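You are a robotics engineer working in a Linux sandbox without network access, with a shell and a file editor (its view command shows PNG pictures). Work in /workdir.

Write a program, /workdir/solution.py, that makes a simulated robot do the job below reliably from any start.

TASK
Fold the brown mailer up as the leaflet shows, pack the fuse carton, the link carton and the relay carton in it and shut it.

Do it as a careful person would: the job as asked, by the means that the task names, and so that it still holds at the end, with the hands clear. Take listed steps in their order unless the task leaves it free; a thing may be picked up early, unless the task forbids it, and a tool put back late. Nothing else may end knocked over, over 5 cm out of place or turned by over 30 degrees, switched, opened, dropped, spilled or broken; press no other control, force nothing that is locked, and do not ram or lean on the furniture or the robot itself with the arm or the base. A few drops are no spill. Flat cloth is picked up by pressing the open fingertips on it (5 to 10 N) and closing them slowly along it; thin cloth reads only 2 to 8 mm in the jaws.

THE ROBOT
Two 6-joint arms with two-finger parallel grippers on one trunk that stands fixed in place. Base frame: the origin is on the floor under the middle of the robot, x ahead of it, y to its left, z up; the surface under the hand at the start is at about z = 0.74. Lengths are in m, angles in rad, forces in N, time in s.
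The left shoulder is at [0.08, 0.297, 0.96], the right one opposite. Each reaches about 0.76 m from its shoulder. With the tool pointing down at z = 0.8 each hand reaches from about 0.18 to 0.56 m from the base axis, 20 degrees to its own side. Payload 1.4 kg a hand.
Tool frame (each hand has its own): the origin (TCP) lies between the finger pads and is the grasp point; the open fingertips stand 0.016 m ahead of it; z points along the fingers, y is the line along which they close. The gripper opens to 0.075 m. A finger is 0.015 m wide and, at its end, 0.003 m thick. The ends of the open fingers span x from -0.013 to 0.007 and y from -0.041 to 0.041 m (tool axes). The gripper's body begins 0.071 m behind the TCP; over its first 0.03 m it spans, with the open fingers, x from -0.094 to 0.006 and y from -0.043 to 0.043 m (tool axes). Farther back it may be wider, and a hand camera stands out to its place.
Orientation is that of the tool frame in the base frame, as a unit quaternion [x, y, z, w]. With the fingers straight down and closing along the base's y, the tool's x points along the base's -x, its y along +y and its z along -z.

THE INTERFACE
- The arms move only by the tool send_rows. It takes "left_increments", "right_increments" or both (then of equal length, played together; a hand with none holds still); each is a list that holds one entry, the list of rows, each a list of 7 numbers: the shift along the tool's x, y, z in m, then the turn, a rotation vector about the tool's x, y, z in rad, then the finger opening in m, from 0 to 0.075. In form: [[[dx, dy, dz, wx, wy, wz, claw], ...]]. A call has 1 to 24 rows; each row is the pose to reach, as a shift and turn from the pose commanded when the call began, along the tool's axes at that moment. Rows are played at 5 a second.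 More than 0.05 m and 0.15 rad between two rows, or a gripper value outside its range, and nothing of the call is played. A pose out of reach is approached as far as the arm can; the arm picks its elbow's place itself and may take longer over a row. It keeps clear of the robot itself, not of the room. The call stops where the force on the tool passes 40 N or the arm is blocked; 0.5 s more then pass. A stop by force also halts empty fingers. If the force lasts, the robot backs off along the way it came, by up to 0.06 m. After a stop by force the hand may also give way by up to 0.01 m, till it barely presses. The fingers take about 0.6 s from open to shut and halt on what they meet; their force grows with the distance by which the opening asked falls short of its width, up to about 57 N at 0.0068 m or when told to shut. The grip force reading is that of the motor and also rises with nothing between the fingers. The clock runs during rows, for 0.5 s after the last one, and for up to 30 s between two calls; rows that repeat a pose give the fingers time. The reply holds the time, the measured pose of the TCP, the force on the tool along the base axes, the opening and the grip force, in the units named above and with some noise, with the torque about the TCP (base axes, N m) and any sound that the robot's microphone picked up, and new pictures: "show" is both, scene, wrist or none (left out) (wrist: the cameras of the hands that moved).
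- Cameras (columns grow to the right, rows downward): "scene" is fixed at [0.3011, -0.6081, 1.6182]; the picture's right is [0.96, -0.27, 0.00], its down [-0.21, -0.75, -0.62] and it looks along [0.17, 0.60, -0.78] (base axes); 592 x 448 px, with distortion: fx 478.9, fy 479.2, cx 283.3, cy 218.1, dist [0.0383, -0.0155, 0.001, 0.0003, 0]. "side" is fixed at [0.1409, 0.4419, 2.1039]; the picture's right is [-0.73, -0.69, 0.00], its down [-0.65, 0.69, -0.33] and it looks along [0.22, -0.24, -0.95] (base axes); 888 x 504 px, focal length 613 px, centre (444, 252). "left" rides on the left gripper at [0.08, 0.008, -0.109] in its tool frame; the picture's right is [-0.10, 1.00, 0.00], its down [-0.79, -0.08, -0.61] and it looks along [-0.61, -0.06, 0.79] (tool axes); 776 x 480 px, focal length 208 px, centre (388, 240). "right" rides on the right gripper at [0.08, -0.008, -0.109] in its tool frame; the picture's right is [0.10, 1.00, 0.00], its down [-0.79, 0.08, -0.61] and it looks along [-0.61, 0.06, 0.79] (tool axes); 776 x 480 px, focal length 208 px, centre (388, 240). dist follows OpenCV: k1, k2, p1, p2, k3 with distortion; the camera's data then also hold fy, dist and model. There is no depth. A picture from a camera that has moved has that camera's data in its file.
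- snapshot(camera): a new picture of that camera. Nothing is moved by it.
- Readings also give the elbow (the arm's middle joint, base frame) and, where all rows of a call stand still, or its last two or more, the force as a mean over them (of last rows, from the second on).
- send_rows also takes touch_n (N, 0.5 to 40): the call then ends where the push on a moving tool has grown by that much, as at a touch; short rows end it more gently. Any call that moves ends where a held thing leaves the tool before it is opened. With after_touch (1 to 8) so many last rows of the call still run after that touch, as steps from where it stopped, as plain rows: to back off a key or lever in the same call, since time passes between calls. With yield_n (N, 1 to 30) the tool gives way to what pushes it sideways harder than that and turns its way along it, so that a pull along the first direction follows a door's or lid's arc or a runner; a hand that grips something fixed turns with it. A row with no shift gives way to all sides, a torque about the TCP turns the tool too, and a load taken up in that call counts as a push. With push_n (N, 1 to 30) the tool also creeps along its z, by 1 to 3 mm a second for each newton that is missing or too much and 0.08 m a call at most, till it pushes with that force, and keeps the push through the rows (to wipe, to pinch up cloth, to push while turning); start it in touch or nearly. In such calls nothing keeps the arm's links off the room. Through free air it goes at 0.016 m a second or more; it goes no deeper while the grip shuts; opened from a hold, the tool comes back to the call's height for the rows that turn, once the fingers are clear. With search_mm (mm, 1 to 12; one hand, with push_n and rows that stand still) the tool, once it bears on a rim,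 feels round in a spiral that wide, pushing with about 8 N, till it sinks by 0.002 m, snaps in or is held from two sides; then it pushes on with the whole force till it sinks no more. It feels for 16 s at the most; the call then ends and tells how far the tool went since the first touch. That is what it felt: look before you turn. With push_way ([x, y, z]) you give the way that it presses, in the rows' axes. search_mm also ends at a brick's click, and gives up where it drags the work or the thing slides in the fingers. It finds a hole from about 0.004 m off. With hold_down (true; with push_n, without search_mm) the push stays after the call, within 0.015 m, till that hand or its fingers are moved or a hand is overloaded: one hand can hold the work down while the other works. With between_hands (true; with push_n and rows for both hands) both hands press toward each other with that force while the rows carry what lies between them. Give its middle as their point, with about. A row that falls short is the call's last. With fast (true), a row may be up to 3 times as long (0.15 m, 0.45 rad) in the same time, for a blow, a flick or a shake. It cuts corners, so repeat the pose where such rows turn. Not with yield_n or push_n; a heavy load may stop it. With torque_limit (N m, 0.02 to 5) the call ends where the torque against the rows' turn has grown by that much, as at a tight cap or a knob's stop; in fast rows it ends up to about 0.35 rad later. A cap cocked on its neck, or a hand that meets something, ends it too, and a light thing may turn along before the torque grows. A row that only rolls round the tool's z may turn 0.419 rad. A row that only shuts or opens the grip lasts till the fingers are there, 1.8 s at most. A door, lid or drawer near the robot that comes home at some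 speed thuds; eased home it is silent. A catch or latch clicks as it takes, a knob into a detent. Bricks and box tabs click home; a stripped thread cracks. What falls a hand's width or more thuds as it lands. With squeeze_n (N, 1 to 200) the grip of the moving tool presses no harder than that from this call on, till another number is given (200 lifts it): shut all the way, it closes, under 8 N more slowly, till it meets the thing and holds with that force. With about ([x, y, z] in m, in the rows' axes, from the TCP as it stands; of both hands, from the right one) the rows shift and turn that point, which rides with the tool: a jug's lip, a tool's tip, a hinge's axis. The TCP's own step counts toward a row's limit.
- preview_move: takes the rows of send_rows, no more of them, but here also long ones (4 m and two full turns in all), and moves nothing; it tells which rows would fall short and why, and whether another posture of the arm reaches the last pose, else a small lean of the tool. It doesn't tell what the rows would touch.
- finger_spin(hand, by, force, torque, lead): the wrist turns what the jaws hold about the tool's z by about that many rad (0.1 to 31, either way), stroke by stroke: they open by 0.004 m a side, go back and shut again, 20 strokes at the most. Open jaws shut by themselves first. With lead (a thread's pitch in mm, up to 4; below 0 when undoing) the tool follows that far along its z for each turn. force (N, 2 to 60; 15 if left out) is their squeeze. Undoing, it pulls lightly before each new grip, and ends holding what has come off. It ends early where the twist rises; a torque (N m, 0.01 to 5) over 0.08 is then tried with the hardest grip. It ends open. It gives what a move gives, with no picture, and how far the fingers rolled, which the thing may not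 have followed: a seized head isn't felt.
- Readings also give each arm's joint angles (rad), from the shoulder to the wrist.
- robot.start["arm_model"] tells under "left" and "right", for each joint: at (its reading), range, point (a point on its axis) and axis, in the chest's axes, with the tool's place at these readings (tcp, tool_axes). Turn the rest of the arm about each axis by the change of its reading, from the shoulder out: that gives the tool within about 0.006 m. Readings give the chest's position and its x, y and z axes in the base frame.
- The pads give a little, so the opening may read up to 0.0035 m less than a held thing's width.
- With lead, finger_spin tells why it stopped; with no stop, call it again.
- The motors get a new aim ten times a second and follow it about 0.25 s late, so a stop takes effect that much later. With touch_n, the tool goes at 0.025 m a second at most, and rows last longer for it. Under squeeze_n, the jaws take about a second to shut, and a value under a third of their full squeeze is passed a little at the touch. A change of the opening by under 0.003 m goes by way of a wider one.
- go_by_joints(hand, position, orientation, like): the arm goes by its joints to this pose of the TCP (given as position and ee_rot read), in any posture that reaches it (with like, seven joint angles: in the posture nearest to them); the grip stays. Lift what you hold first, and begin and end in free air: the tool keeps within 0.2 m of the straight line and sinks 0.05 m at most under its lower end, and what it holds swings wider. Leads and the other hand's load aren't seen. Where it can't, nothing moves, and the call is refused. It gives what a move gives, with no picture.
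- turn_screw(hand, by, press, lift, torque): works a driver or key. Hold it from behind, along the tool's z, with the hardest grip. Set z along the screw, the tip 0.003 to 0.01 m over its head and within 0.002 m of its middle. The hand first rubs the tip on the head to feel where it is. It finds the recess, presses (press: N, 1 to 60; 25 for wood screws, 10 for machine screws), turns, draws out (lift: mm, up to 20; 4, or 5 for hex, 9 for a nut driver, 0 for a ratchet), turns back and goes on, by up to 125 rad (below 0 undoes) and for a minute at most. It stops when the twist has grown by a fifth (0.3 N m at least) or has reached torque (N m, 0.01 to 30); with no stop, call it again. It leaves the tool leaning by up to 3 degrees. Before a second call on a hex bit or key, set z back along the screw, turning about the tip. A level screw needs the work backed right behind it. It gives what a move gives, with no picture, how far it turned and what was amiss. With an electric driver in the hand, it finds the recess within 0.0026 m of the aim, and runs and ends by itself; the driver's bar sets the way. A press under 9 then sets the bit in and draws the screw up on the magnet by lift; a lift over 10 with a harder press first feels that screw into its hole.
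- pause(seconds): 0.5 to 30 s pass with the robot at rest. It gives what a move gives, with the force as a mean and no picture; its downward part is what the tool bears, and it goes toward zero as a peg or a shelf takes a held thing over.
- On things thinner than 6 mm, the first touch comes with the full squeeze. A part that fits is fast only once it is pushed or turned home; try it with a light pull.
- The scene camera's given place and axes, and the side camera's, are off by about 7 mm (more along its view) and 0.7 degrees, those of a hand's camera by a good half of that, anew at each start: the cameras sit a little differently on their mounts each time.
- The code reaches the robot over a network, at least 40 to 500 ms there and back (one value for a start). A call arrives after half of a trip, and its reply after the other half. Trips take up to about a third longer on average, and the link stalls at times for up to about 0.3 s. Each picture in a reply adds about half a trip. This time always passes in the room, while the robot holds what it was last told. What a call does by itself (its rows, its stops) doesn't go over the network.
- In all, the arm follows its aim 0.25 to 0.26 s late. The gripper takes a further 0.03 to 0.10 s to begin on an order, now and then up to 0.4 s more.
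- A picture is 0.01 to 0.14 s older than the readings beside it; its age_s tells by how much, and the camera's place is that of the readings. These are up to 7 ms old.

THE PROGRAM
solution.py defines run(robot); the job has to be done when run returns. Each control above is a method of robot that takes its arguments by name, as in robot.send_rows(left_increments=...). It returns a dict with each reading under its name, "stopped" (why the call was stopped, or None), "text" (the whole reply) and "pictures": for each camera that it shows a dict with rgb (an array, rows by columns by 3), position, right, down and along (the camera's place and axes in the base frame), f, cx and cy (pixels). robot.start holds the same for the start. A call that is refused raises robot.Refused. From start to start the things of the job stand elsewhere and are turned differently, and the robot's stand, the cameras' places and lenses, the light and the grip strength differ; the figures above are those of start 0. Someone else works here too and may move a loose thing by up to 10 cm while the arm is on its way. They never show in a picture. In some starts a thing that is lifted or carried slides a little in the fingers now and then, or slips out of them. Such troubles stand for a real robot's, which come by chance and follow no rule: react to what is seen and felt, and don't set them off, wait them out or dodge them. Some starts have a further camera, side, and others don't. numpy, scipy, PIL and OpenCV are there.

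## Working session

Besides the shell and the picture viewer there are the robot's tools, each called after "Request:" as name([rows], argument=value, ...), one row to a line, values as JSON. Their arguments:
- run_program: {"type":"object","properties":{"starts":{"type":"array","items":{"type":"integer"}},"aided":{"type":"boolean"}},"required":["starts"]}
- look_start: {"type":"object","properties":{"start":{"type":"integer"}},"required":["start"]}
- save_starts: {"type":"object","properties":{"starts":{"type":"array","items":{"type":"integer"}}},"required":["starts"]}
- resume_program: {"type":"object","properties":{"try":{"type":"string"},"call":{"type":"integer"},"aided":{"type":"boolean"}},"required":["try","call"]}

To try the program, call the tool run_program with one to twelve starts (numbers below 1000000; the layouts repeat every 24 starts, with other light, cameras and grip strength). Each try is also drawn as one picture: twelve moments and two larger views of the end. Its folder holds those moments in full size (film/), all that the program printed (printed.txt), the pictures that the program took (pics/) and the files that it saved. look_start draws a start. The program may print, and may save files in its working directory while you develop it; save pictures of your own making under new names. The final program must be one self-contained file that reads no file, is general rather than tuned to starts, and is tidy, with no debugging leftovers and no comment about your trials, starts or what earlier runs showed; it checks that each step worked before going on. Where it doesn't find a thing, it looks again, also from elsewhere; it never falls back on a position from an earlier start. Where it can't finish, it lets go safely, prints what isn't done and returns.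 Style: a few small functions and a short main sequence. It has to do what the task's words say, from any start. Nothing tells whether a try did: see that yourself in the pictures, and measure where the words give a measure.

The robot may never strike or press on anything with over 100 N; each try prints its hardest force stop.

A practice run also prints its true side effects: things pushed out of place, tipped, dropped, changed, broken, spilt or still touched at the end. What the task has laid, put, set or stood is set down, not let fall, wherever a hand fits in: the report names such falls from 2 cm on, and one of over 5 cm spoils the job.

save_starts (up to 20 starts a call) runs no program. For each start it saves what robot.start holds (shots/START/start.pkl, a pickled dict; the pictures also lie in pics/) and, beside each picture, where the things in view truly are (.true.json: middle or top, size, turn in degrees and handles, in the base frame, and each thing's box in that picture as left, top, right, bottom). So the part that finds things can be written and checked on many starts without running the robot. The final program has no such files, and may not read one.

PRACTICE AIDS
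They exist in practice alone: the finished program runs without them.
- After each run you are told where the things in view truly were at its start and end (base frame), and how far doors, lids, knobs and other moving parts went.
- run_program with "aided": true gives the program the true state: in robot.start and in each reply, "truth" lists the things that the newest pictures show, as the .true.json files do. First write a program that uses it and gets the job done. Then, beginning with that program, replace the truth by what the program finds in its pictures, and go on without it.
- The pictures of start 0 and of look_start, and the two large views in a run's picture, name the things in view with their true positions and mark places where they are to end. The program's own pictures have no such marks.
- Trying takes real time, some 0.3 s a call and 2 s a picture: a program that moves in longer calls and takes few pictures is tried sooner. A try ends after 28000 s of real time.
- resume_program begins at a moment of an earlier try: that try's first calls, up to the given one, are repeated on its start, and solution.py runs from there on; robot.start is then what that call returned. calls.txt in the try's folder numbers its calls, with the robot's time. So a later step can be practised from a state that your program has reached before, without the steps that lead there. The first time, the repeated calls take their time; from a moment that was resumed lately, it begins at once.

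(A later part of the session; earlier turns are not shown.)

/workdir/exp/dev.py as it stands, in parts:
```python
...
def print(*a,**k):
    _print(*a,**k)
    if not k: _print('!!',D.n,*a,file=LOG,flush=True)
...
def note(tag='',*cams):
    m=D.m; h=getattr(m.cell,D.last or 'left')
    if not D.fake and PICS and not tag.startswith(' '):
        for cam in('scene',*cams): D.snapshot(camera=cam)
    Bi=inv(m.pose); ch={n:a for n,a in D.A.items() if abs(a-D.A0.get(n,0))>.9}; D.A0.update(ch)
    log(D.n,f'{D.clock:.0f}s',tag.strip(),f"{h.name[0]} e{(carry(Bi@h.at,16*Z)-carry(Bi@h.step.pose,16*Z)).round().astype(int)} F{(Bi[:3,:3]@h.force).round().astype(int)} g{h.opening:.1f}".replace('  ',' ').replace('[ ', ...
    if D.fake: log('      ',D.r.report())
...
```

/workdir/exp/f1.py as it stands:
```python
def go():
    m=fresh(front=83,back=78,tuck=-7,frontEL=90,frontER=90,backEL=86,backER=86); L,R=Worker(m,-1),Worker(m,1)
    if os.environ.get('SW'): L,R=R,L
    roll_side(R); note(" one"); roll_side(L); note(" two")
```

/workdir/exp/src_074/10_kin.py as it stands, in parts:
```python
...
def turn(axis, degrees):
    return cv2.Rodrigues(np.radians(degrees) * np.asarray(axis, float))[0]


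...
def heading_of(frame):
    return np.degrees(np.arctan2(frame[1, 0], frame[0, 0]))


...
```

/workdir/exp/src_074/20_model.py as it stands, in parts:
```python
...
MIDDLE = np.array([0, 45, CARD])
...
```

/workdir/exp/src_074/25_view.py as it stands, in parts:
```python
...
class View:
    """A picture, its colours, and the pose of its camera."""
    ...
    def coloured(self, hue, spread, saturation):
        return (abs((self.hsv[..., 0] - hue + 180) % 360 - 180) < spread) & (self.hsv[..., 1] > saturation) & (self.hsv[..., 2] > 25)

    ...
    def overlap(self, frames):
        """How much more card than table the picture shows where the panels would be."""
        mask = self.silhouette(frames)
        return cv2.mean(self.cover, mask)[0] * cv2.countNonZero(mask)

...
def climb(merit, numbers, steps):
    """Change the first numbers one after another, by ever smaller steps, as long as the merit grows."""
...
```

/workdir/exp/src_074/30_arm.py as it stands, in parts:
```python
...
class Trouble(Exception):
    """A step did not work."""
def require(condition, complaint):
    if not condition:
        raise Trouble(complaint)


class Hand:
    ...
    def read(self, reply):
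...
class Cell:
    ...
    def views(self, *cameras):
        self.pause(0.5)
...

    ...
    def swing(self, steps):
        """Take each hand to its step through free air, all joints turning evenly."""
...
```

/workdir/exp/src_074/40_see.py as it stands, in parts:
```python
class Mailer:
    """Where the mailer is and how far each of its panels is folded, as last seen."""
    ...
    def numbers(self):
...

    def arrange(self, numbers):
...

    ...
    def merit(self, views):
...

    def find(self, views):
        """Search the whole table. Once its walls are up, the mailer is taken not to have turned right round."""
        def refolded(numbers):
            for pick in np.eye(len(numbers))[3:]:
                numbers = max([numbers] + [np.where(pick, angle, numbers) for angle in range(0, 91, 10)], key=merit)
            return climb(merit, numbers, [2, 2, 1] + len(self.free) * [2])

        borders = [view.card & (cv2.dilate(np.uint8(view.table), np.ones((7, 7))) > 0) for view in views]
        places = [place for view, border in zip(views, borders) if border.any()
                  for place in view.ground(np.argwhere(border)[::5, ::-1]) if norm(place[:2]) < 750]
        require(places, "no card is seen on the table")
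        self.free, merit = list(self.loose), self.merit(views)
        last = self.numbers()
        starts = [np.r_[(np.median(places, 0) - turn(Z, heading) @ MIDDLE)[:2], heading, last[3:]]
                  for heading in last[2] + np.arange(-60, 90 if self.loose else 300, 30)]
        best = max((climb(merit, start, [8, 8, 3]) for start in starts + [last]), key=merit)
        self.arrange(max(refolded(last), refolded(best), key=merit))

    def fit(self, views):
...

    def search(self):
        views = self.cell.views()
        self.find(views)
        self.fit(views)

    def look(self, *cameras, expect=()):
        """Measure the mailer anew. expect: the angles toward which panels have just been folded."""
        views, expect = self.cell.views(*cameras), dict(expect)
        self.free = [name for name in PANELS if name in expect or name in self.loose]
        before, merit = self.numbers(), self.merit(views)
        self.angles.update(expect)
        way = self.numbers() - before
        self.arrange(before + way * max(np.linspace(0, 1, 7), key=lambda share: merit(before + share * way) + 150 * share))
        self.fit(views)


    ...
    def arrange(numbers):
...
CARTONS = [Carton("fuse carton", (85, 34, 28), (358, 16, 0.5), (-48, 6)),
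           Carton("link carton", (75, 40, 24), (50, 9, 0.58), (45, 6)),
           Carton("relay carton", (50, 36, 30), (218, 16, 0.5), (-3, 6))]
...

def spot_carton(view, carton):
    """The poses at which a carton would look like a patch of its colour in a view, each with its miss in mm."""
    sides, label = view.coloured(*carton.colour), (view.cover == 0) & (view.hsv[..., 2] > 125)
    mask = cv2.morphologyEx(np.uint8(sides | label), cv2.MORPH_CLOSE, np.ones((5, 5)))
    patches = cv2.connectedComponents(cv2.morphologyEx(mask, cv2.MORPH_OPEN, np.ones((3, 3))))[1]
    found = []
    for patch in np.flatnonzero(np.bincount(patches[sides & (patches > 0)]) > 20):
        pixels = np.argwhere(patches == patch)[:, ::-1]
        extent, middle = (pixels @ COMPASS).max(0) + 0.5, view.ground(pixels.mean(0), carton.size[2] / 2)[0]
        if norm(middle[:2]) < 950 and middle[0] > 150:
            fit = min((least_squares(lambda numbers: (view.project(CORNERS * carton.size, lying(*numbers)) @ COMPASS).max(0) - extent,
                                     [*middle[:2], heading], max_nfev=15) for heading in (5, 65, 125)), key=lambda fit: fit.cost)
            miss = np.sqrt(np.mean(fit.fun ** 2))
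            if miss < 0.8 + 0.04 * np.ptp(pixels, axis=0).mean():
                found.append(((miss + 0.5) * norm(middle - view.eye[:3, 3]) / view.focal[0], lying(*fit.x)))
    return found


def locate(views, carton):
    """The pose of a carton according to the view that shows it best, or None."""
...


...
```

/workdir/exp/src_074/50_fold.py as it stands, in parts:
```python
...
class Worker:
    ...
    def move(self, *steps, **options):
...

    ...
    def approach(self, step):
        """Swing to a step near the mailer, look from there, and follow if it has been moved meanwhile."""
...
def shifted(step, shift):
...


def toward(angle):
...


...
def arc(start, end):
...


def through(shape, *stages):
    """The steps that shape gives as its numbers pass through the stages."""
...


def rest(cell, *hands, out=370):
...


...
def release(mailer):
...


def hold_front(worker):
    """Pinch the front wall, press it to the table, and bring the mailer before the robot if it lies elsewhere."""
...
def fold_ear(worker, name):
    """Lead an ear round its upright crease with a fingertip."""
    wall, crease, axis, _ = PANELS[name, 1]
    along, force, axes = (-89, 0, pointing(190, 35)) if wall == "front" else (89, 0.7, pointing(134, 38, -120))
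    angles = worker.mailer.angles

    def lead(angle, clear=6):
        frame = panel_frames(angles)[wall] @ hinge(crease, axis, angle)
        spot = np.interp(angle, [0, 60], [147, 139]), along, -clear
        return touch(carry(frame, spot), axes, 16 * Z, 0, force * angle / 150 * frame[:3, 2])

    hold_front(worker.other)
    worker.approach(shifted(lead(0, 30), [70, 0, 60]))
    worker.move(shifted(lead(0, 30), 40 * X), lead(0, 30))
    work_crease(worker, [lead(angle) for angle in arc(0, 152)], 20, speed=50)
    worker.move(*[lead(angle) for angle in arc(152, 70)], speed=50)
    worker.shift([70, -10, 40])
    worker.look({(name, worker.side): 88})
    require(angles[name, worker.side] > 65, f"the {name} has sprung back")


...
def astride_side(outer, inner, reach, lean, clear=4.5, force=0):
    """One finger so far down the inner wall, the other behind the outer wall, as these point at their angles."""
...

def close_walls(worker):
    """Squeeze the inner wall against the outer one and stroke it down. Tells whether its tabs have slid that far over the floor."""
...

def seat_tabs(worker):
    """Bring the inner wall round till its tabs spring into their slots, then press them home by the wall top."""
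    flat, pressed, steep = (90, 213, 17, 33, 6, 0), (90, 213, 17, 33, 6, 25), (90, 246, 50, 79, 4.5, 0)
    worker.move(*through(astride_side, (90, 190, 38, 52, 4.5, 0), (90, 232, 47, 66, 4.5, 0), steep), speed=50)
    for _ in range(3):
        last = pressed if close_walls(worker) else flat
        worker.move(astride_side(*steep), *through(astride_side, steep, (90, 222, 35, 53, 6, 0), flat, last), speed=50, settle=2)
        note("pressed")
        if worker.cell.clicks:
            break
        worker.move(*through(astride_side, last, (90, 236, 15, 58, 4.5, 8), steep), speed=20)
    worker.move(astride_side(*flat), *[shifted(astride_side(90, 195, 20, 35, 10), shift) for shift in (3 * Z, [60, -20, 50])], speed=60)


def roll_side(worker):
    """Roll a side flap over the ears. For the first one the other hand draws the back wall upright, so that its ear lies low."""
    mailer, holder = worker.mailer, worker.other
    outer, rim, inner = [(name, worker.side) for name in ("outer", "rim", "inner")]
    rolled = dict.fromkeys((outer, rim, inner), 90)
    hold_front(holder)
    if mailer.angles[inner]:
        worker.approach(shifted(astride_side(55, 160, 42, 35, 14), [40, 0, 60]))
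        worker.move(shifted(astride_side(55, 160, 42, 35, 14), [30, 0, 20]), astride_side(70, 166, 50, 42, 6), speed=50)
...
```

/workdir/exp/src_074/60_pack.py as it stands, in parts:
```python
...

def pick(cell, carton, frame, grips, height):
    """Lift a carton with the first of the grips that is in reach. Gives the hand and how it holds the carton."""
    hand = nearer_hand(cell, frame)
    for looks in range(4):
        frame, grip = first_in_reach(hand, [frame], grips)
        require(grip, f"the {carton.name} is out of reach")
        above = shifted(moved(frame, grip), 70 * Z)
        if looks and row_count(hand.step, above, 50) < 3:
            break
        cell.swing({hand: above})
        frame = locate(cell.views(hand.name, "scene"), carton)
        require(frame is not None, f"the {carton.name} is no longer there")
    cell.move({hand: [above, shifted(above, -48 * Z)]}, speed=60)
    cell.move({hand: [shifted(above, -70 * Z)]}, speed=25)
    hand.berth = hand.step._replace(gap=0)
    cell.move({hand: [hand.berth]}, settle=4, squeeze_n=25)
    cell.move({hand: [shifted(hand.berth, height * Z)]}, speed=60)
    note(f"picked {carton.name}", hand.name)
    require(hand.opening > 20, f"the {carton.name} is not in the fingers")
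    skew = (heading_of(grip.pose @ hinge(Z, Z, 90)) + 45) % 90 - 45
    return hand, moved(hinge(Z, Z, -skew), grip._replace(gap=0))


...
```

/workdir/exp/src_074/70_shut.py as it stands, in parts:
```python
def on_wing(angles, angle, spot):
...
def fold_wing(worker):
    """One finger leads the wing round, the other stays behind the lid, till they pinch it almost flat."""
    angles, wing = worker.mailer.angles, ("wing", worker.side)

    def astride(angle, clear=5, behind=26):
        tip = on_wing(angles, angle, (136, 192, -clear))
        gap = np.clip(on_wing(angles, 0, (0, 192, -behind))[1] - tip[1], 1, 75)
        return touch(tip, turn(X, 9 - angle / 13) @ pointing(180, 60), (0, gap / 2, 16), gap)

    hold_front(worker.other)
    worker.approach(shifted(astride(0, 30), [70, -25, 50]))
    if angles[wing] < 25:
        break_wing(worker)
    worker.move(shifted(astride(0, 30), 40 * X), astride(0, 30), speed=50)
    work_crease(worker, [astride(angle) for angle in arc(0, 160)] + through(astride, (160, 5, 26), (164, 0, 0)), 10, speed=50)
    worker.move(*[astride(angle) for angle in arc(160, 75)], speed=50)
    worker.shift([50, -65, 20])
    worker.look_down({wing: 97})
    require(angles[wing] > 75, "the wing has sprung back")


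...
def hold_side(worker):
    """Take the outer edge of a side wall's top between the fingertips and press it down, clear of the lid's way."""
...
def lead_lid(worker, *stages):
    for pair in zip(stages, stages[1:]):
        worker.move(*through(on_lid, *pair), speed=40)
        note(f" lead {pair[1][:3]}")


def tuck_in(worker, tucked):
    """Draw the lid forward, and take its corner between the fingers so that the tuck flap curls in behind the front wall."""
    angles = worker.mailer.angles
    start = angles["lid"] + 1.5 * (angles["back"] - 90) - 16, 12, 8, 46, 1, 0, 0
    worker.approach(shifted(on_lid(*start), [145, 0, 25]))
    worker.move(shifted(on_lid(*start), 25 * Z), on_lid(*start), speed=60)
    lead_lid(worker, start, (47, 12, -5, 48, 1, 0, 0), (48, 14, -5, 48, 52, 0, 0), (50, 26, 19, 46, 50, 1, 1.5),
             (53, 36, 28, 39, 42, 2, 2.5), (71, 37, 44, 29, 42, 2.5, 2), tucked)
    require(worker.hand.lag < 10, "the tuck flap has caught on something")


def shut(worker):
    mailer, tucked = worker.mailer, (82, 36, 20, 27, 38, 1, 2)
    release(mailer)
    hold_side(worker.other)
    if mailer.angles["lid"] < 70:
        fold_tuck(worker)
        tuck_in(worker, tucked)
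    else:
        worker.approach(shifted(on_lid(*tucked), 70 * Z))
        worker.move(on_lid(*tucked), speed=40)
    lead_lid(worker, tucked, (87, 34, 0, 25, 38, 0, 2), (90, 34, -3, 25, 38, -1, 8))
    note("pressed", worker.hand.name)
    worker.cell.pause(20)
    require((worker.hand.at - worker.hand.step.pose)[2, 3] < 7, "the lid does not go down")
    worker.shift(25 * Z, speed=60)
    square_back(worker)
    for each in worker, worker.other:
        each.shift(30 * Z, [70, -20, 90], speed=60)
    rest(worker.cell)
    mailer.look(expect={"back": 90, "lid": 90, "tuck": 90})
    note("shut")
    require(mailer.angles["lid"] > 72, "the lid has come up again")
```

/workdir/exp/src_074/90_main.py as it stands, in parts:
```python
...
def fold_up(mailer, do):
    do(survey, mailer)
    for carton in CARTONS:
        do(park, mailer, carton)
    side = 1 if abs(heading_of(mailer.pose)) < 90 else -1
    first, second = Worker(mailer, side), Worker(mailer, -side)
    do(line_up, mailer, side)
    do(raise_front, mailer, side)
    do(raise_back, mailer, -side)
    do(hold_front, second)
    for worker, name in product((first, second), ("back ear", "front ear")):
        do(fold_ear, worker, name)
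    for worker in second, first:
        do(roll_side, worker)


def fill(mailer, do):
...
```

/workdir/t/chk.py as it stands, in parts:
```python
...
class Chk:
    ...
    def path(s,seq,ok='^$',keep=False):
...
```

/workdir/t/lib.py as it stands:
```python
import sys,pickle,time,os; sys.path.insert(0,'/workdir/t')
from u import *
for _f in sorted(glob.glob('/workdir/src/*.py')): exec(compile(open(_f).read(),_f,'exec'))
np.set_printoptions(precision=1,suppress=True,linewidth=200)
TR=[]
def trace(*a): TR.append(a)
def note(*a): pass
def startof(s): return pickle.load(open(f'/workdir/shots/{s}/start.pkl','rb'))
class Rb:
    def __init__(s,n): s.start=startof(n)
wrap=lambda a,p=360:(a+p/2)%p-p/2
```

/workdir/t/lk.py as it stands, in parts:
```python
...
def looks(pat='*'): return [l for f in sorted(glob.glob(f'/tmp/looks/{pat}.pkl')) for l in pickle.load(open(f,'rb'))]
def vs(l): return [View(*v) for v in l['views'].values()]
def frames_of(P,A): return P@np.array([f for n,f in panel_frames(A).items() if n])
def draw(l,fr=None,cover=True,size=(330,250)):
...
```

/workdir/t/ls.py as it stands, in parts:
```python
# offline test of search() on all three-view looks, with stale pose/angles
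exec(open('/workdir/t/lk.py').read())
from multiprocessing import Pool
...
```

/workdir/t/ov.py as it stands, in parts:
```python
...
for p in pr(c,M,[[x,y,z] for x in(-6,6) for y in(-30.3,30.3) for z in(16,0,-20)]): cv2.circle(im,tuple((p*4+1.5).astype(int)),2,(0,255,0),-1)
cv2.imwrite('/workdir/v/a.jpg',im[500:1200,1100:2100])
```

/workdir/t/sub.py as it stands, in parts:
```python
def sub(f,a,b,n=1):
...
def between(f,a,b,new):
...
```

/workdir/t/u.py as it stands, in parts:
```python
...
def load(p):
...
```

```bash
cd /workdir && cat > t/lc2.py <<'EOF'
exec(open('/workdir/t/lib.py').read())
from multiprocessing import Pool
GAIN=float(os.environ.get('GAIN',1))
def job(f):
    out=[]
    for l in pickle.load(open(f,'rb')):
        V=[View(dict(p,rgb=np.clip(p['rgb']*GAIN,0,255)),e) for p,e in l['V']]; p=locate(V,CARTONS[l['c']]); P=l['P']
        out.append((l['run'][9:],l['n'],CARTONS[l['c']].name[:4],len(V),None if p is None else np.r_[(p-P)[:2,3],wrap(heading_of(p)-heading_of(P),180)].round(),l['k']))
    return out
if __name__=='__main__':
    O=sum(Pool(2).map(job,sorted(glob.glob('/tmp/cart/'+(sys.argv[1] if sys.argv[1:] else '')+'*'))),[])
    for n,lim in (2,[11,5,4]),(3,[30,30,45]):
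        Q=[o for o in O if (o[3]==2)==(n==2)]; E=np.array([o[4] for o in Q if o[4] is not None]); B=[o for o in Q if o[4] is None or (abs(o[4])>lim).any()]; print(n,len(Q),len(B),np.sqrt((E**2).mean(0)),abs(E).max(0),(abs(E[:,2])>15).sum())
        for o in B[:14]: print('  ',*o)
EOF
python3 -W ignore t/lc2.py; python3 - <<'EOF'
import sys; sys.path.insert(0,'/workdir/t')
from sub import *
between('40_see.py','def spot_carton','        extent, middle =','''def patches(view, carton):
    """The pixels of each patch of a carton's colour together with its white label, be that in the light or in shadow."""
    sides = view.coloured(*carton.colour)
    for white in 125, 95, 70:
        label = (view.cover == 0) & (view.hsv[..., 2] > white)
        mask = cv2.morphologyEx(np.uint8(sides | label), cv2.MORPH_CLOSE, np.ones((5, 5)))
        parts = cv2.connectedComponents(cv2.morphologyEx(mask, cv2.MORPH_OPEN, np.ones((3, 3))))[1]
        for part in np.flatnonzero(np.bincount(parts[sides & (parts > 0)]) > 20):
            yield np.argwhere(parts == part)[:, ::-1]


def spot_carton(view, carton):
    """The poses at which a carton would look like a patch in a view, each with its miss in mm."""
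    found = []
    for pixels in patches(view, carton):
''')
EOF
cat t/sub.py; sed -n '/^def patches/,/^def locate/p' src/40_see.py; python3 -W ignore t/lc2.py
```

```text
2 362 4 [3.  1.9 0.7] [10.  5.  2.] 0
   63 102 rela 2 None (373, 314, 755, 166, 0)
   63 120 rela 2 None (373, 314, 755, 166, 0)
   63 138 rela 2 None (373, 314, 755, 166, 0)
   63 156 rela 2 None (373, 314, 755, 166, 0)
3 754 20 [3.3 2.9 5.2] [12. 17. 42.] 13
   20 578 link 3 None (464, -463, 752, 0, 0)
   20 611 rela 3 None (466, 461, 755, -180, 0)
   25 113 link 3 None (472, -467, 752, 179, 0)
   25 444 link 3 None (472, -467, 752, 179, 0)
   27 459 rela 3 None (463, 459, 755, 1, 0)
   30 449 rela 3 None (460, 468, 755, 1, 0)
   31 456 rela 3 None (472, 471, 755, 1, 0)
   32 454 rela 3 None (469, 465, 755, -180, 0)
   33 480 rela 3 None (470, 460, 755, 0, 0)
   38 513 rela 3 None (463, 463, 755, -180, 0)
   45 485 rela 3 None (478, 463, 755, 180, 0)
   53 417 fuse 3 None (474, 462, 754, 180, 0)
   55 470 rela 3 None (473, 464, 755, 1, 0)
   56 463 rela 3 None (466, 460, 755, -180, 0)
def sub(f,a,b,n=1):
    f='/workdir/'+f; s=open(f).read(); assert a in s,(f,a); open(f,'w').write(s.replace(a,b) if n==0 else s.replace(a,b,n))

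def between(f,a,b,new):
    f='/workdir/'+f; s=open(f).read(); i=s.index(a); j=s.index(b,i) if b else len(s); open(f,'w').write(s[:i]+new+s[j:])
2 362 4 [3.  1.9 0.7] [10.  5.  2.] 0
   63 102 rela 2 None (373, 314, 755, 166, 0)
   63 120 rela 2 None (373, 314, 755, 166, 0)
   63 138 rela 2 None (373, 314, 755, 166, 0)
   63 156 rela 2 None (373, 314, 755, 166, 0)
3 754 20 [3.3 2.9 5.2] [12. 17. 42.] 13
   20 578 link 3 None (464, -463, 752, 0, 0)
   20 611 rela 3 None (466, 461, 755, -180, 0)
   25 113 link 3 None (472, -467, 752, 179, 0)
   25 444 link 3 None (472, -467, 752, 179, 0)
   27 459 rela 3 None (463, 459, 755, 1, 0)
   30 449 rela 3 None (460, 468, 755, 1, 0)
   31 456 rela 3 None (472, 471, 755, 1, 0)
   32 454 rela 3 None (469, 465, 755, -180, 0)
   33 480 rela 3 None (470, 460, 755, 0, 0)
   38 513 rela 3 None (463, 463, 755, -180, 0)
   45 485 rela 3 None (478, 463, 755, 180, 0)
   53 417 fuse 3 None (474, 462, 754, 180, 0)
   55 470 rela 3 None (473, 464, 755, 1, 0)
   56 463 rela 3 None (466, 460, 755, -180, 0)
Traceback (most recent call last):
  File "<stdin>", line 3, in <module>
  File "/workdir/t/sub.py", line 5, in between
    f='/workdir/'+f; s=open(f).read(); i=s.index(a); j=s.index(b,i) if b else len(s); open(f,'w').write(s[:i]+new+s[j:])
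                       ~~~~^^^
FileNotFoundError: [Errno 2] No such file or directory: '/workdir/40_see.py'
```

```bash
cd /workdir && python3 - <<'EOF'
import sys; sys.path.insert(0,'/workdir/t')
from sub import *
between('src/40_see.py','def spot_carton','        extent, middle =','''def patches(view, carton):
    """The pixels of each patch of a carton's colour together with its white label, be that in the light or in shadow."""
    sides = view.coloured(*carton.colour)
    for white in 125, 95, 70:
        label = (view.cover == 0) & (view.hsv[..., 2] > white)
        mask = cv2.morphologyEx(np.uint8(sides | label), cv2.MORPH_CLOSE, np.ones((5, 5)))
        parts = cv2.connectedComponents(cv2.morphologyEx(mask, cv2.MORPH_OPEN, np.ones((3, 3))))[1]
        for part in np.flatnonzero(np.bincount(parts[sides & (parts > 0)]) > 20):
            yield np.argwhere(parts == part)[:, ::-1]


def spot_carton(view, carton):
    """The poses at which a carton would look like a patch in a view, each with its miss in mm."""
    found = []
    for pixels in patches(view, carton):
''')
sub('src/60_pack.py','''def pick(cell''','''def sight(cell, hand, carton, above):
    """The pose of a carton as seen from just above it, or else from farther off."""
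    for shift in 0 * Z, [-25, 25 * hand.side, 50]:
        cell.swing({hand: shifted(above, shift)})
        if (frame := locate(cell.views(hand.name, "scene"), carton)) is not None:
            return frame
    raise Trouble(f"the {carton.name} is no longer there")


def pick(cell''')
sub('src/60_pack.py','''        cell.swing({hand: above})
        frame = locate(cell.views(hand.name, "scene"), carton)
        require(frame is not None, f"the {carton.name} is no longer there")
''','''        frame = sight(cell, hand, carton, above)
''')
sub('src/70_shut.py','''    def astride(angle, clear=5, behind=26):
        tip = on_wing(angles, angle, (136, 192, -clear))''','''    def astride(angle, clear=5, behind=26, inset=5):
        tip = on_wing(angles, angle, (136 - inset * toward(angle)[2], 192, -clear))''')
sub('src/70_shut.py','''[astride(angle) for angle in arc(160, 75)]''','''[astride(angle, inset=20) for angle in arc(160, 75)]''')
sub('src/70_shut.py','angles[wing] > 75','angles[wing] > 86')
sub('src/70_shut.py','''        note(f" lead {pair[1][:3]}")
''','''        note(f" lead {pair[1][:3]}")
        require(worker.hand.lag < 20, "the lid has caught on something")
''')
sub('src/70_shut.py','''(50, 26, 19, 46, 50, 1, 1.5),
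             (53, 36, 28, 39, 42, 2, 2.5), (71, 37, 44, 29, 42, 2.5, 2), tucked)
    require(worker.hand.lag < 10, "the tuck flap has caught on something")
''','''(49, 26, 18, 46, 50, 1.5, 1.5),
             (50, 36, 28, 40, 42, 3.5, 3), (71, 37, 44, 29, 42, 2.5, 2), tucked)
''')
EOF
python3 -W ignore t/lc2.py; GAIN=.75 python3 -W ignore t/lc2.py 074 | cut -c1-90; GAIN=1.3 python3 -W ignore t/lc2.py 074 | cut -c1-90
```

```text
2 362 1 [2.9 2.  0.6] [10.  6.  1.] 0
   61 66 fuse 2 [ 5. -6. -0.] (595, 364, 754, -16, 0)
3 754 20 [3.2 2.6 5. ] [12. 17. 42.] 11
   20 578 link 3 None (464, -463, 752, 0, 0)
   20 611 rela 3 None (466, 461, 755, -180, 0)
   25 113 link 3 None (472, -467, 752, 179, 0)
   25 444 link 3 None (472, -467, 752, 179, 0)
   27 459 rela 3 None (463, 459, 755, 1, 0)
   30 449 rela 3 None (460, 468, 755, 1, 0)
   31 456 rela 3 None (472, 471, 755, 1, 0)
   32 454 rela 3 None (469, 465, 755, -180, 0)
   33 480 rela 3 None (470, 460, 755, 0, 0)
   38 513 rela 3 None (463, 463, 755, -180, 0)
   45 485 rela 3 None (478, 463, 755, 180, 0)
   53 417 fuse 3 None (474, 462, 754, 180, 0)
   55 470 rela 3 None (473, 464, 755, 1, 0)
   56 463 rela 3 None (466, 460, 755, -180, 0)
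2 79 1 [2.9 2.1 0.6] [8. 6. 1.] 0
   61 66 fuse 2 [ 5. -6. -0.] (595, 364, 754, -16, 0)
3 169 5 [3.2 2.5 1.9] [ 9. 10.  9.] 0
   62 478 rela 3 None (463, 459, 755, -180, 0)
   64 494 rela 3 None (472, 457, 755, 0, 0)
   68 455 rela 3 None (464, 461, 755, -179, 0)
   69 444 rela 3 None (465, 461, 755, -1, 0)
   71 490 rela 3 None (456, 455, 755, 180, 0)
2 79 1 [2.6 1.9 0.7] [8. 6. 1.] 0
   61 66 fuse 2 [ 4. -6.  0.] (595, 364, 754, -16, 0)
3 169 6 [2.4 2.2 1.7] [ 7. 10.  7.] 0
   62 478 rela 3 None (463, 459, 755, -180, 0)
   64 494 rela 3 None (472, 457, 755, 0, 0)
   66 527 rela 3 None (459, 466, 755, -180, 0)
   68 455 rela 3 None (464, 461, 755, -179, 0)
   69 444 rela 3 None (465, 461, 755, -1, 0)
   71 490 rela 3 None (456, 455, 755, 180, 0)
```

```bash
cd /workdir && python3 -W ignore - <<'EOF'
exec(open('/workdir/t/lk.py').read())
import copy
l=[l for l in looks('074_start70') if l['n']==610][0]; V=vs(l)
m=Mailer(None); vars(m).update(copy.deepcopy(l['before'])); m.free=['lid']; mer=m.merit(V); print(m.numbers(),m.angles)
t=np.r_[l['P'][:2,3],heading_of(l['P']),l['A']['lid']]; print(t,mer(t),[v.overlap(m.arrange(t)) for v in V])
vars(m).update(copy.deepcopy(l['before'])); m.find(V); f=m.numbers(); print(f,mer(f),[v.overlap(m.arrange(f)) for v in V])
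a=draw(l); b=draw(l,m.arrange(f)); cv2.imwrite('/workdir/v/a.jpg',np.r_[np.concatenate(a[::2],1),np.concatenate(b[1::2],1)])
EOF
grep -h " lead (" runs/074_start6[0-46-9]/log.txt runs/074_start71/log.txt runs/072_start5*/log.txt runs/069*/log.txt | python3 -c "
import sys,re,collections,numpy as np
D=collections.defaultdict(list)
for l in sys.stdin:
    m=re.search(r'lead \((\d+).*?e\[(.*?)\]',l); D[m[1]].append(round(np.linalg.norm([int(x) for x in m[2].split()])))
for k,v in D.items(): print(k,sorted(v)[-8:])"
```

```text
[429.1  -0.4 -88.6  -2.5] {'floor': 0, 'front': np.float64(88.5482256082338), 'back': np.float64(84.65527312941641), 'lid': np.float64(-2.4781253175273603), 'tuck': np.float64(58.0), ('front ear', 1): 90, ('back ear', 1): 90, ('outer', 1): 90, ('rim', 1): 90, ('inner', 1): 90, ('wing', 1): np.float64(80.97082657488716), ('front ear', -1): 90, ('back ear', -1): 90, ('outer', -1): 90, ('rim', -1): 90, ('inner', -1): 90, ('wing', -1): np.float64(92.1801352447355)}
[335.  -65.5 -22.    9.8] 63672.0 [2815.0, 29507.0, 31350.0]
[335.4 -64.5 159.4  22. ] 62878.0 [2771.0, 26953.0, 33154.0]
47 [10, 10, 10, 10, 10, 11, 11, 12]
48 [5, 5, 5, 5, 5, 6, 6, 7]
50 [5, 5, 6, 6, 6, 6, 8, 14]
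53 [11, 11, 12, 15, 16, 17, 18, 18]
71 [5, 6, 6, 6, 7, 7, 8, 9]
82 [2, 3, 3, 3, 3, 3, 3, 6]
87 [3, 3, 4, 4, 4, 5, 5, 8]
90 [5, 5, 5, 6, 6, 6, 7, 8]
```

View /workdir/v/a.jpg

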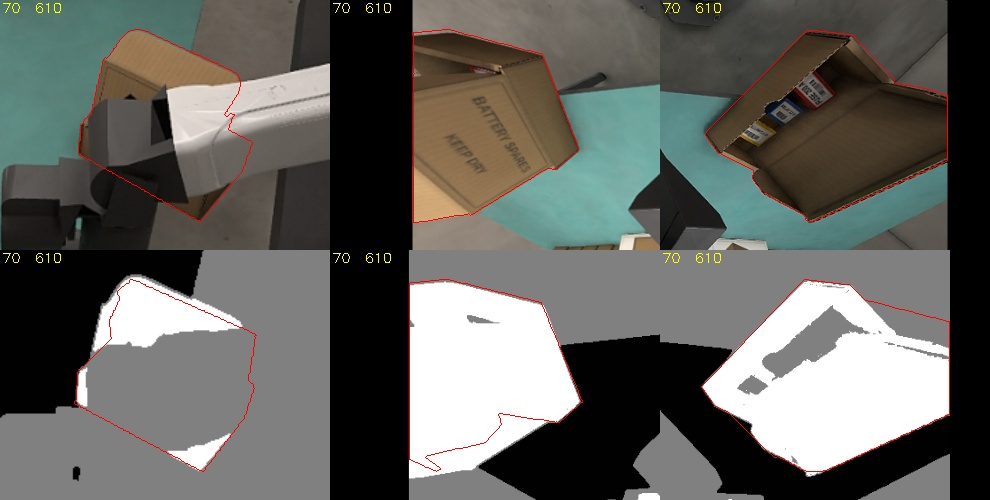

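```bash
cd /workdir && python3 - <<'EOF'
import sys; sys.path.insert(0,'/workdir/t')
from sub import *
sub('src/70_shut.py','worker.hand.lag < 20','worker.hand.lag < 25')
sub('src/40_see.py','''        last = self.numbers()
        starts = [np.r_[(np.median(places, 0) - turn(Z, heading) @ MIDDLE)[:2], heading, last[3:]]
                  for heading in last[2] + np.arange(-60, 90 if self.loose else 300, 30)]
        best = max((climb(merit, start, [8, 8, 3]) for start in starts + [last]), key=merit)
''','''        last, most = self.numbers(), 100 if self.loose else np.inf
        starts = [np.r_[(np.median(places, 0) - turn(Z, last[2] + by) @ MIDDLE)[:2], last[2] + by, last[3:]]
                  for by in range(-180, 180, 30) if abs(by) < most]
        best = max((climb(merit, start, [8, 8, 3]) for start in starts + [last]),
                   key=lambda numbers: (abs(numbers[2] - last[2]) < most, merit(numbers)))
''')
sub('src/70_shut.py','''    release(mailer)
    hold_side(worker.other)
''','''    if mailer.angles["lid"] < 25:
        hold_front(worker.other)
    release(mailer)
    hold_side(worker.other)
''')
EOF
python3 -W ignore t/ls.py 074 | grep -v "shut.*'lid': [345]" | cut -c1-150; python3 -W ignore - <<'EOF'
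exec(open('/workdir/t/lk.py').read())
import copy
l=[l for l in looks('074_start70') if l['n']==610][0]; V=vs(l)
m=Mailer(None); vars(m).update(copy.deepcopy(l['before'])); m.find(V); print(m.numbers())
EOF
grep -h BAD runs/074_start67/log.txt; grep -h -B3 -A3 BAD runs/074_start67/log.txt | cut -c1-150
```

```text
88 18
[333.9 -68.  -23.6  14. ]
305    look 402 0.35 [-1.  1. -0.] tuck-3 frontER-27 BAD 
290 == fold_ear 1 front ear 540s
295    look 615 0.42 [-2. -1. -0.] tuck-5  
300 577s over r e[3 2 0] F[1 0 -1] g0.1 (411, -3, -89, 0) frontER=153 backER=85
305    look 402 0.35 [-1.  1. -0.] tuck-3 frontER-27 BAD 
305 == fold_ear -1 back ear 584s
306 587s left l e[0 -1 0] F[1 -1 -2] g25.6 (416, -3, -89, 0) frontER=92 front=82
311    look 332 0.25 [-2. -0. -0.]   
```

```bash
cd /workdir && for k in frontE backE wing outer front back; do echo -n "$k: "; cat runs/06[569]_start*/log.txt runs/07[24]_start*/log.txt | grep " look " | grep -oE " $k[LR]?[-+][0-9]+" | grep -oE "[-+][0-9]+" | sort -n | awk '{a[NR]=$1} END{for(i=1;i<=8;i++)printf a[i]" "; printf "... "; for(i=NR-5;i<=NR;i++)printf a[i]" "; print NR}'; done; python3 -W ignore - <<'EOF'
exec(open('/workdir/t/lk.py').read())
l=[l for l in looks('074_start67') if l['n']==305][0]
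a=draw(l); b=draw(l,frames_of(l['after']['pose'],l['after']['angles'])); cv2.imwrite('/workdir/v/a.jpg',np.r_[np.concatenate(a,1),np.concatenate(b,1)])
EOF
```

```text
frontE: -27 -7 -6 -6 -6 -6 -6 -6 ... -3 -3 -3 -3 -3 -3 103
backE: +3 +3 +3 +3 +3 +3 +3 +3 ... +5 +5 +5 +5 +7 +7 44
wing: -98 -8 -8 -7 -7 -5 -4 -3 ... +72 +79 +85 +86 +9 +9 41
outer: -3 +3 +3 +3 +3 +3 +3 +3 ... +6 +7 +7 +7 +7 +7 69
front: -42 -41 -16 -16 -14 -13 -12 -12 ... +5 +5 +6 +6 +6 +8 335
back: -11 -10 -10 -9 -5 -4 -4 -4 ... +41 +58 +6 +64 +65 +7 65
```

View /workdir/v/a.jpg

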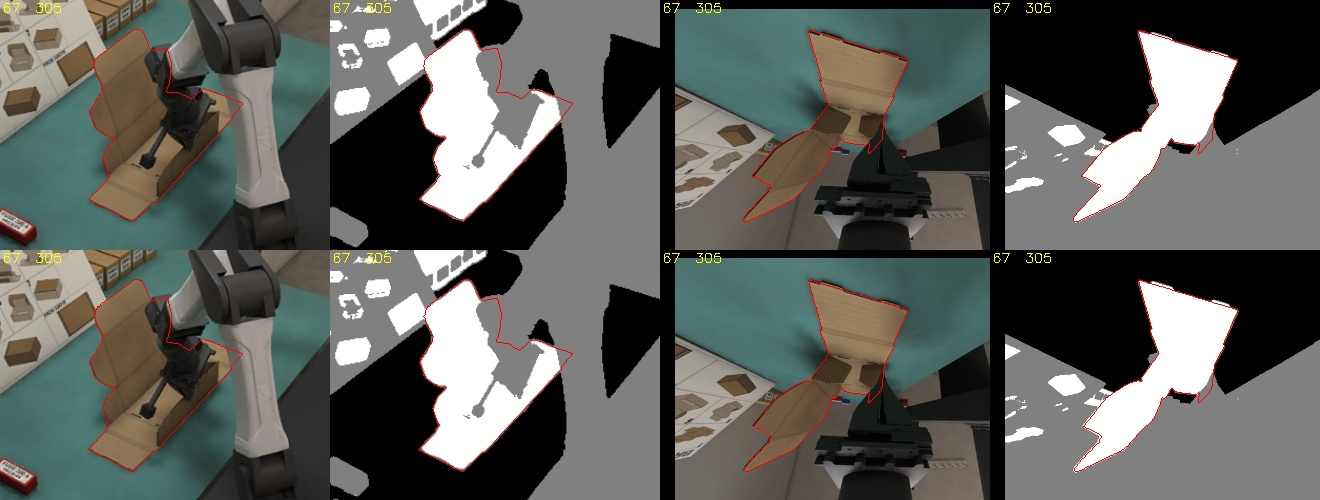

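```bash
cd /workdir && grep -h " pressed [lr] .* g4[0-9]" runs/074*/log.txt | cut -d' ' -f4-12 | cut -c1-40 | tr '\n' '|'; python3 - <<'EOF'
import sys; sys.path.insert(0,'/workdir/t')
from sub import *
sub('src/50_fold.py','angles[name, worker.side] > 65','angles[name, worker.side] > 45')
between('src/50_fold.py','def seat_tabs','def roll_side','''ON_TOP, PRESSING = (90, 213, 17, 33, 6, 0), (90, 213, 17, 33, 6, 25)
OFF_TOP = [astride_side(*ON_TOP)] + [shifted(astride_side(90, 195, 20, 35, 10), shift) for shift in (3 * Z, [60, -20, 50])]


def seat_tabs(worker):
    """Bring the inner wall round till its tabs spring into their slots, then press them home by the wall top."""
    steep = 90, 246, 50, 79, 4.5, 0
    worker.move(*through(astride_side, (90, 190, 38, 52, 4.5, 0), (90, 232, 47, 66, 4.5, 0), steep), speed=50)
    for _ in range(3):
        last = PRESSING if close_walls(worker) else ON_TOP
        worker.move(astride_side(*steep), *through(astride_side, steep, (90, 222, 35, 53, 6, 0), ON_TOP, last), speed=50, settle=2)
        note("pressed")
        if worker.cell.clicks:
            break
        worker.move(*through(astride_side, last, (90, 236, 15, 58, 4.5, 8), steep), speed=20)
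    worker.move(*OFF_TOP, speed=60)


def flatten_top(worker):
    """Once both sides hold the ears low, the wall top that was rolled first can be pressed right down."""
    release(worker.mailer)
    worker.approach(OFF_TOP[-1])
    worker.move(*OFF_TOP[::-1], *through(astride_side, ON_TOP, PRESSING), speed=40, settle=5)
    note("flattened")
    require(worker.hand.lag < 15, "the fingers have slid off the wall top")
    worker.move(*OFF_TOP, speed=60)
    note(" off")


''')
sub('src/90_main.py','''        do(roll_side, worker)
''','''        do(roll_side, worker)
    do(flatten_top, second)
''')
between('src/40_see.py','    def search','    def look','''    def search(self, spreads=(240, 520)):
        """Find the mailer afresh; where that fails, look again with the hands' cameras elsewhere."""
        views = self.cell.views()
        try:
            self.find(views)
            self.fit(views)
        except Trouble:
            require(spreads, "the mailer is not found")
            rest(self.cell, out=spreads[0])
            self.search(spreads[1:])

''')
sub('exp/f1.py','note(" two")','note(" two"); flatten_top(R); rest(m.cell); note(" rest")')
EOF
KS=.7 MU=.4 N=11 ./f.sh exp/f1.py 22 425 0 -90; SW=1 KS=.7 MU=.4 N=11 ./f.sh exp/f1.py 22 425 0 -90;  MU=.5 N=70 ./f.sh exp/f2.py 22 425 0 -90 | cut -c1-130 | sed -n '8,13p;22,60p'
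```

```text
r e[3 -1 -7] F[-2 1 17] g43.8 |l e[-5  0 -11] F[2 2 15] g43.0|l e[-4 -2 -8] F[2 0 17] g43.4 |r e[3 -1 -7] F[-3 0 16] g43.9 |r e[4 1 -8] F[1 -3 18] g43.8 |l e[-5  0 -10] F[3 0 15] g43.3|r e[3 0 -8] F[-4 0 18] g43.3 (427,|l e[-4 -2 -8] F[4 0 15] g42.9 |l e[-4 0 -8] F[1 0 18] g43.2 |r e[4 -1 -9] F[0 -2 22] g43.1 (433,|r e[1 0 -7] F[0 -1 17] g43.1 (421,|l e[-3 1 -9] F[1 -1 17] g43.4 (423,|l e[-4 -2 -9] F[0 0 18] g43.7 |r e[3 0 -8] F[-2 1 16] g43.6 |l e[-3 -1 -7] F[3 -1 16] g43.5 |r e[4  0 -10] F[-3 1 14] g43.8|r e[4 0 -8] F[-4 -1 17] g43.6 |l e[-5 1 -9] F[1 3 15] g43.3 |l e[-3 0 -7] F[4 -1 17] g43.0 |r e[4 1 -8] F[-3 -1 15] g43.7 |r e[3 0 -7] F[-3 0 19] g43.5 |l e[-3 1 -9] F[5 0 15] g43.7 |dry run ok
58 117s pressed l e[1 -1 -3] F[7 1 22] g43.3 (428, -1, -89, 0) rimL=91 innerL=89
       Lf/outerL:6N Lf/rimL:25N Rf/front:61N Lf/innerL:0 Lf/front_earL:3 LF/innerL:7 Lf/floor:7 LF/rimL:8 Lf/table:8 Lf/back_earL:9
62 125s two l e[0 0 0] F[1 1 0] g60.0 (428, -2, -89, 0) rimL=90 innerL=90
       Lf/outerL:9N Lf/rimL:24N Rf/front:60N Lf/innerL:0 Lf/front_earL:3
63 127s left r e[0 0 0] F[-1 0 0] g26.0  front=84
       Rf/front:0N
67 138s flattened r e[11 -3 -21] F[-1 1 13] g41.0 (441, -48, -100, 69) 
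       RF/outerR:5N Rf/table:56N Rf/outerR:4N Rf/innerR:11N Rf/rimR:14N RF/rimR:1 RF/front:2 RF/front_earR:3 Rf/front_earR:3 Rf/floor:4 RF/innerR:6 Rf/back_earR:8
TROUBLE the fingers have slid off the wall top
END 67 138s real 25s (441, -48, -100, 69) {'fuse carton': (530, 385, 740, 0, 0), 'link carton': (530, -385, 740, 0, 0), 'relay carton': (470, 462, 740, 0, 0)} front=84 ba
!! 67 dry run ok
dry run ok
58 116s pressed r e[-1 -1 -3] F[-5 1 23] g43.4  rimR=92 innerR=89
       Rf/outerR:8N Rf/rimR:26N Lf/front:61N Rf/innerR:0 Rf/front_earR:3 Rf/back_earR:7 Rf/floor:8 RF/innerR:8 Rf/table:8 RF/rimR:9
62 124s two r e[0 0 0] F[-1 1 0] g60.0 (435, -1, -90, 0) rimR=90 innerR=90
       Rf/outerR:11N Rf/rimR:25N Lf/front:60N Rf/innerR:0 Rf/front_earR:3
63 127s left l e[0 0 0] F[1 0 0] g26.0  front=84
       Lf/front:1N
67 138s flattened l e[-11 -4 -21] F[2 1 13] g41.0 (450, 39, -77, 70) 
       Lf/outerL:6N Lf/table:13N Lf/rimL:16N LF/wingL:0 Lf/innerL:0 LF/outerL:1 LF/lid:2 LF/rimL:3 Lf/front_earL:3 LF/front_earL:5 LF/front:5 Lm5/tuck:7 Lf/floor:7 LF/inn
TROUBLE the fingers have slid off the wall top
END 67 138s real 24s (450, 39, -77, 70) {'fuse carton': (530, 385, 740, 0, 0), 'link carton': (530, -385, 740, 0, 0), 'relay carton': (470, 462, 740, 0, 0)} front=84 back
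!! 67 dry run ok
       Lf/front:62N Rf/wingR:61N
18 36s over r e[2 -1 -1] F[2 0 0] g15.0 (427, 5, -89, 0) back=87 lid=-2 wingR=163
       Rf/lid:5N Rf/wingR:5N RF/tuck:2N Rf/tuck:0 Lf/front:61N RF/lid:0 RF/wingR:4
22 45s wing r e[0 0 0] F[0 0 0] g-4.0 (427, 5, -90, 0) back=86 lid=-3 wingR=94
       Rf/wingR:3N RF/tuck:1N Lf/front:60N Rf/tuck:1 Rf/lid:0N RF/lid:4 RF/wingR:8
23 48s left l e[0 0 0] F[1 0 0] g26.0  front=87
       Lf/lid:4N Lf/tuck:0N LF/tuck:2N Lf/wingL:4N Rf/front:76N LF/lid:0 LF/wingL:4
44 93s wing l e[0 0 0] F[0 0 0] g-4.0 (434, 0, -90, 0) back=87 wingL=94
       Lf/wingL:3N LF/tuck:1N Rf/front:76N Lf/tuck:0 Lf/lid:1N LF/lid:1N LF/wingL:7
45 95s left r e[0 0 0] F[-1 0 0] g26.0 (433, 0, -90, 0) front=87
       Rf/front:3N
50 106s holds r e[1 0 0] F[3 0 24] g10.0 (434, 2, -90, 0) rimR=91 innerR=89
       Rf/rimR:25N Rf/outerR:3N Rf/innerR:1
55 114s upright l e[-1 0 0] F[0 0 5] g3.1 (433, 2, -90, 0) back=91 lid=-2 tuck=4
       Rf/rimR:24N Lf/tuck:74N Rf/outerR:5N Rf/innerR:1
56 118s tuck bent l e[0 0 3] F[-3 -3 3] g3.1 (435, 3, -91, 0) back=83 lid=-21 tuck=105 rimR=90
       Rf/rimR:24N Rf/outerR:6N Lf/tuck:64N Lf/wingL:0 Rf/innerR:1
58 122s left l e[0 0 0] F[1 0 0] g40.0  back=89 lid=-3 tuck=62
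       Rf/rimR:24N Rf/outerR:3N Lf/tuck:67N Rf/innerR:1 Lf/wingL:3
62 132s lead (47, 12, -5) l e[0 2 1] F[0 1 1] g1.0 (433, 4, -90, 0) back=91 lid=45
       Rf/rimR:23N Lf/lid:4N Lf/tuck:1N Rf/outerR:3N Rf/innerR:1 Rf/wingR:5 LF/tuck:8
63 133s lead (48, 14, -5) l e[0 2 1] F[0 1 0] g52.0  
       Rf/rimR:22N Lf/lid:1N Rf/outerR:1N Lf/tuck:2N Rf/innerR:1 Rf/wingR:5
64 135s lead (49, 26, 18) l e[1 -3 -1] F[1 -1 1] g50.1  back=89 lid=52 tuck=89
       Rf/rimR:22N Lf/tuck:3N Lf/lid:1N Rf/outerR:1N Rf/innerR:1 Rf/wingR:5
65 136s lead (50, 36, 28) l e[1 -4 -2] F[1 -3 3] g42.2 (433, 5, -90, 0) back=84 lid=62 tuck=109
       Rf/rimR:22N Lf/tuck:4N Lf/lid:3N Rf/outerR:1N Rf/innerR:1 Rf/wingR:5
66 138s lead (71, 37, 44) l e[1 -2 -2] F[0 -2 2] g42.4 (434, 5, -90, 0) lid=80 tuck=107
       Rf/rimR:22N Lf/tuck:4N Lf/lid:4N Rf/outerR:0N Lf/front:0 Rf/innerR:1 Rf/wingR:4
67 139s lead (82, 36, 20) l e[1 0 0] F[0 -2 2] g38.0  front=84 lid=88 tuck=88
       Rf/rimR:22N Lf/tuck:6N Lf/lid:5N Rf/outerR:0N Lf/front:1N Rf/innerR:1 Rf/wingR:3 Rf/lid:5 Rf/front_earR:9
68 140s lead (87, 34, 0) l e[0 -1 -1] F[0 -1 1] g38.0 (433, 5, -90, 0) back=90 tuck=90
       Rf/rimR:23N Lf/lid:3N Rf/outerR:0N Lf/tuck:0N Rf/innerR:1 Rf/wingR:2 Rf/lid:4 Lf/front:6 Rf/front_earR:9
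69 142s lead (90, 34, -3) l e[-1 -5 -2] F[0 0 7] g38.0  front=87 back=91 lid=91 tuck=89
       Rf/rimR:23N Lf/lid:11N Rf/outerR:3N Lf/front:1 Rf/innerR:1 Lf/tuck:2 Rf/wingR:3 Rf/lid:4 Rf/front_earR:9
69 142s pressed l e[-1 -5 -2] F[0 0 7] g38.0  
73 149s squared l e[-2 -4 1] F[-2 8 3] g-4.5 (428, 6, -88, 0) 
       Rf/rimR:24N Lf/back:10N Lf/lid:14N Rf/outerR:3N Rf/innerR:1 Lf/front:2 Rf/wingR:6 Rf/lid:6 Lf/tuck:6 Rf/front_earR:8
78 160s shut l e[0 0 0] F[0 0 0] g60.0  innerR=90
       Rf/rimR:22N Rf/outerR:3N Lf/back:6N Lf/lid:1 Rf/innerR:1 Rf/wingR:6 Rf/lid:6 Rf/front_earR:8
END 78 160s real 27s (428, 6, -88, 0) {'fuse carton': (530, 385, 740, 0, 0), 'link carton': (530, -385, 740, 0, 0), 'relay carton'
!! 78 dry run ok
```

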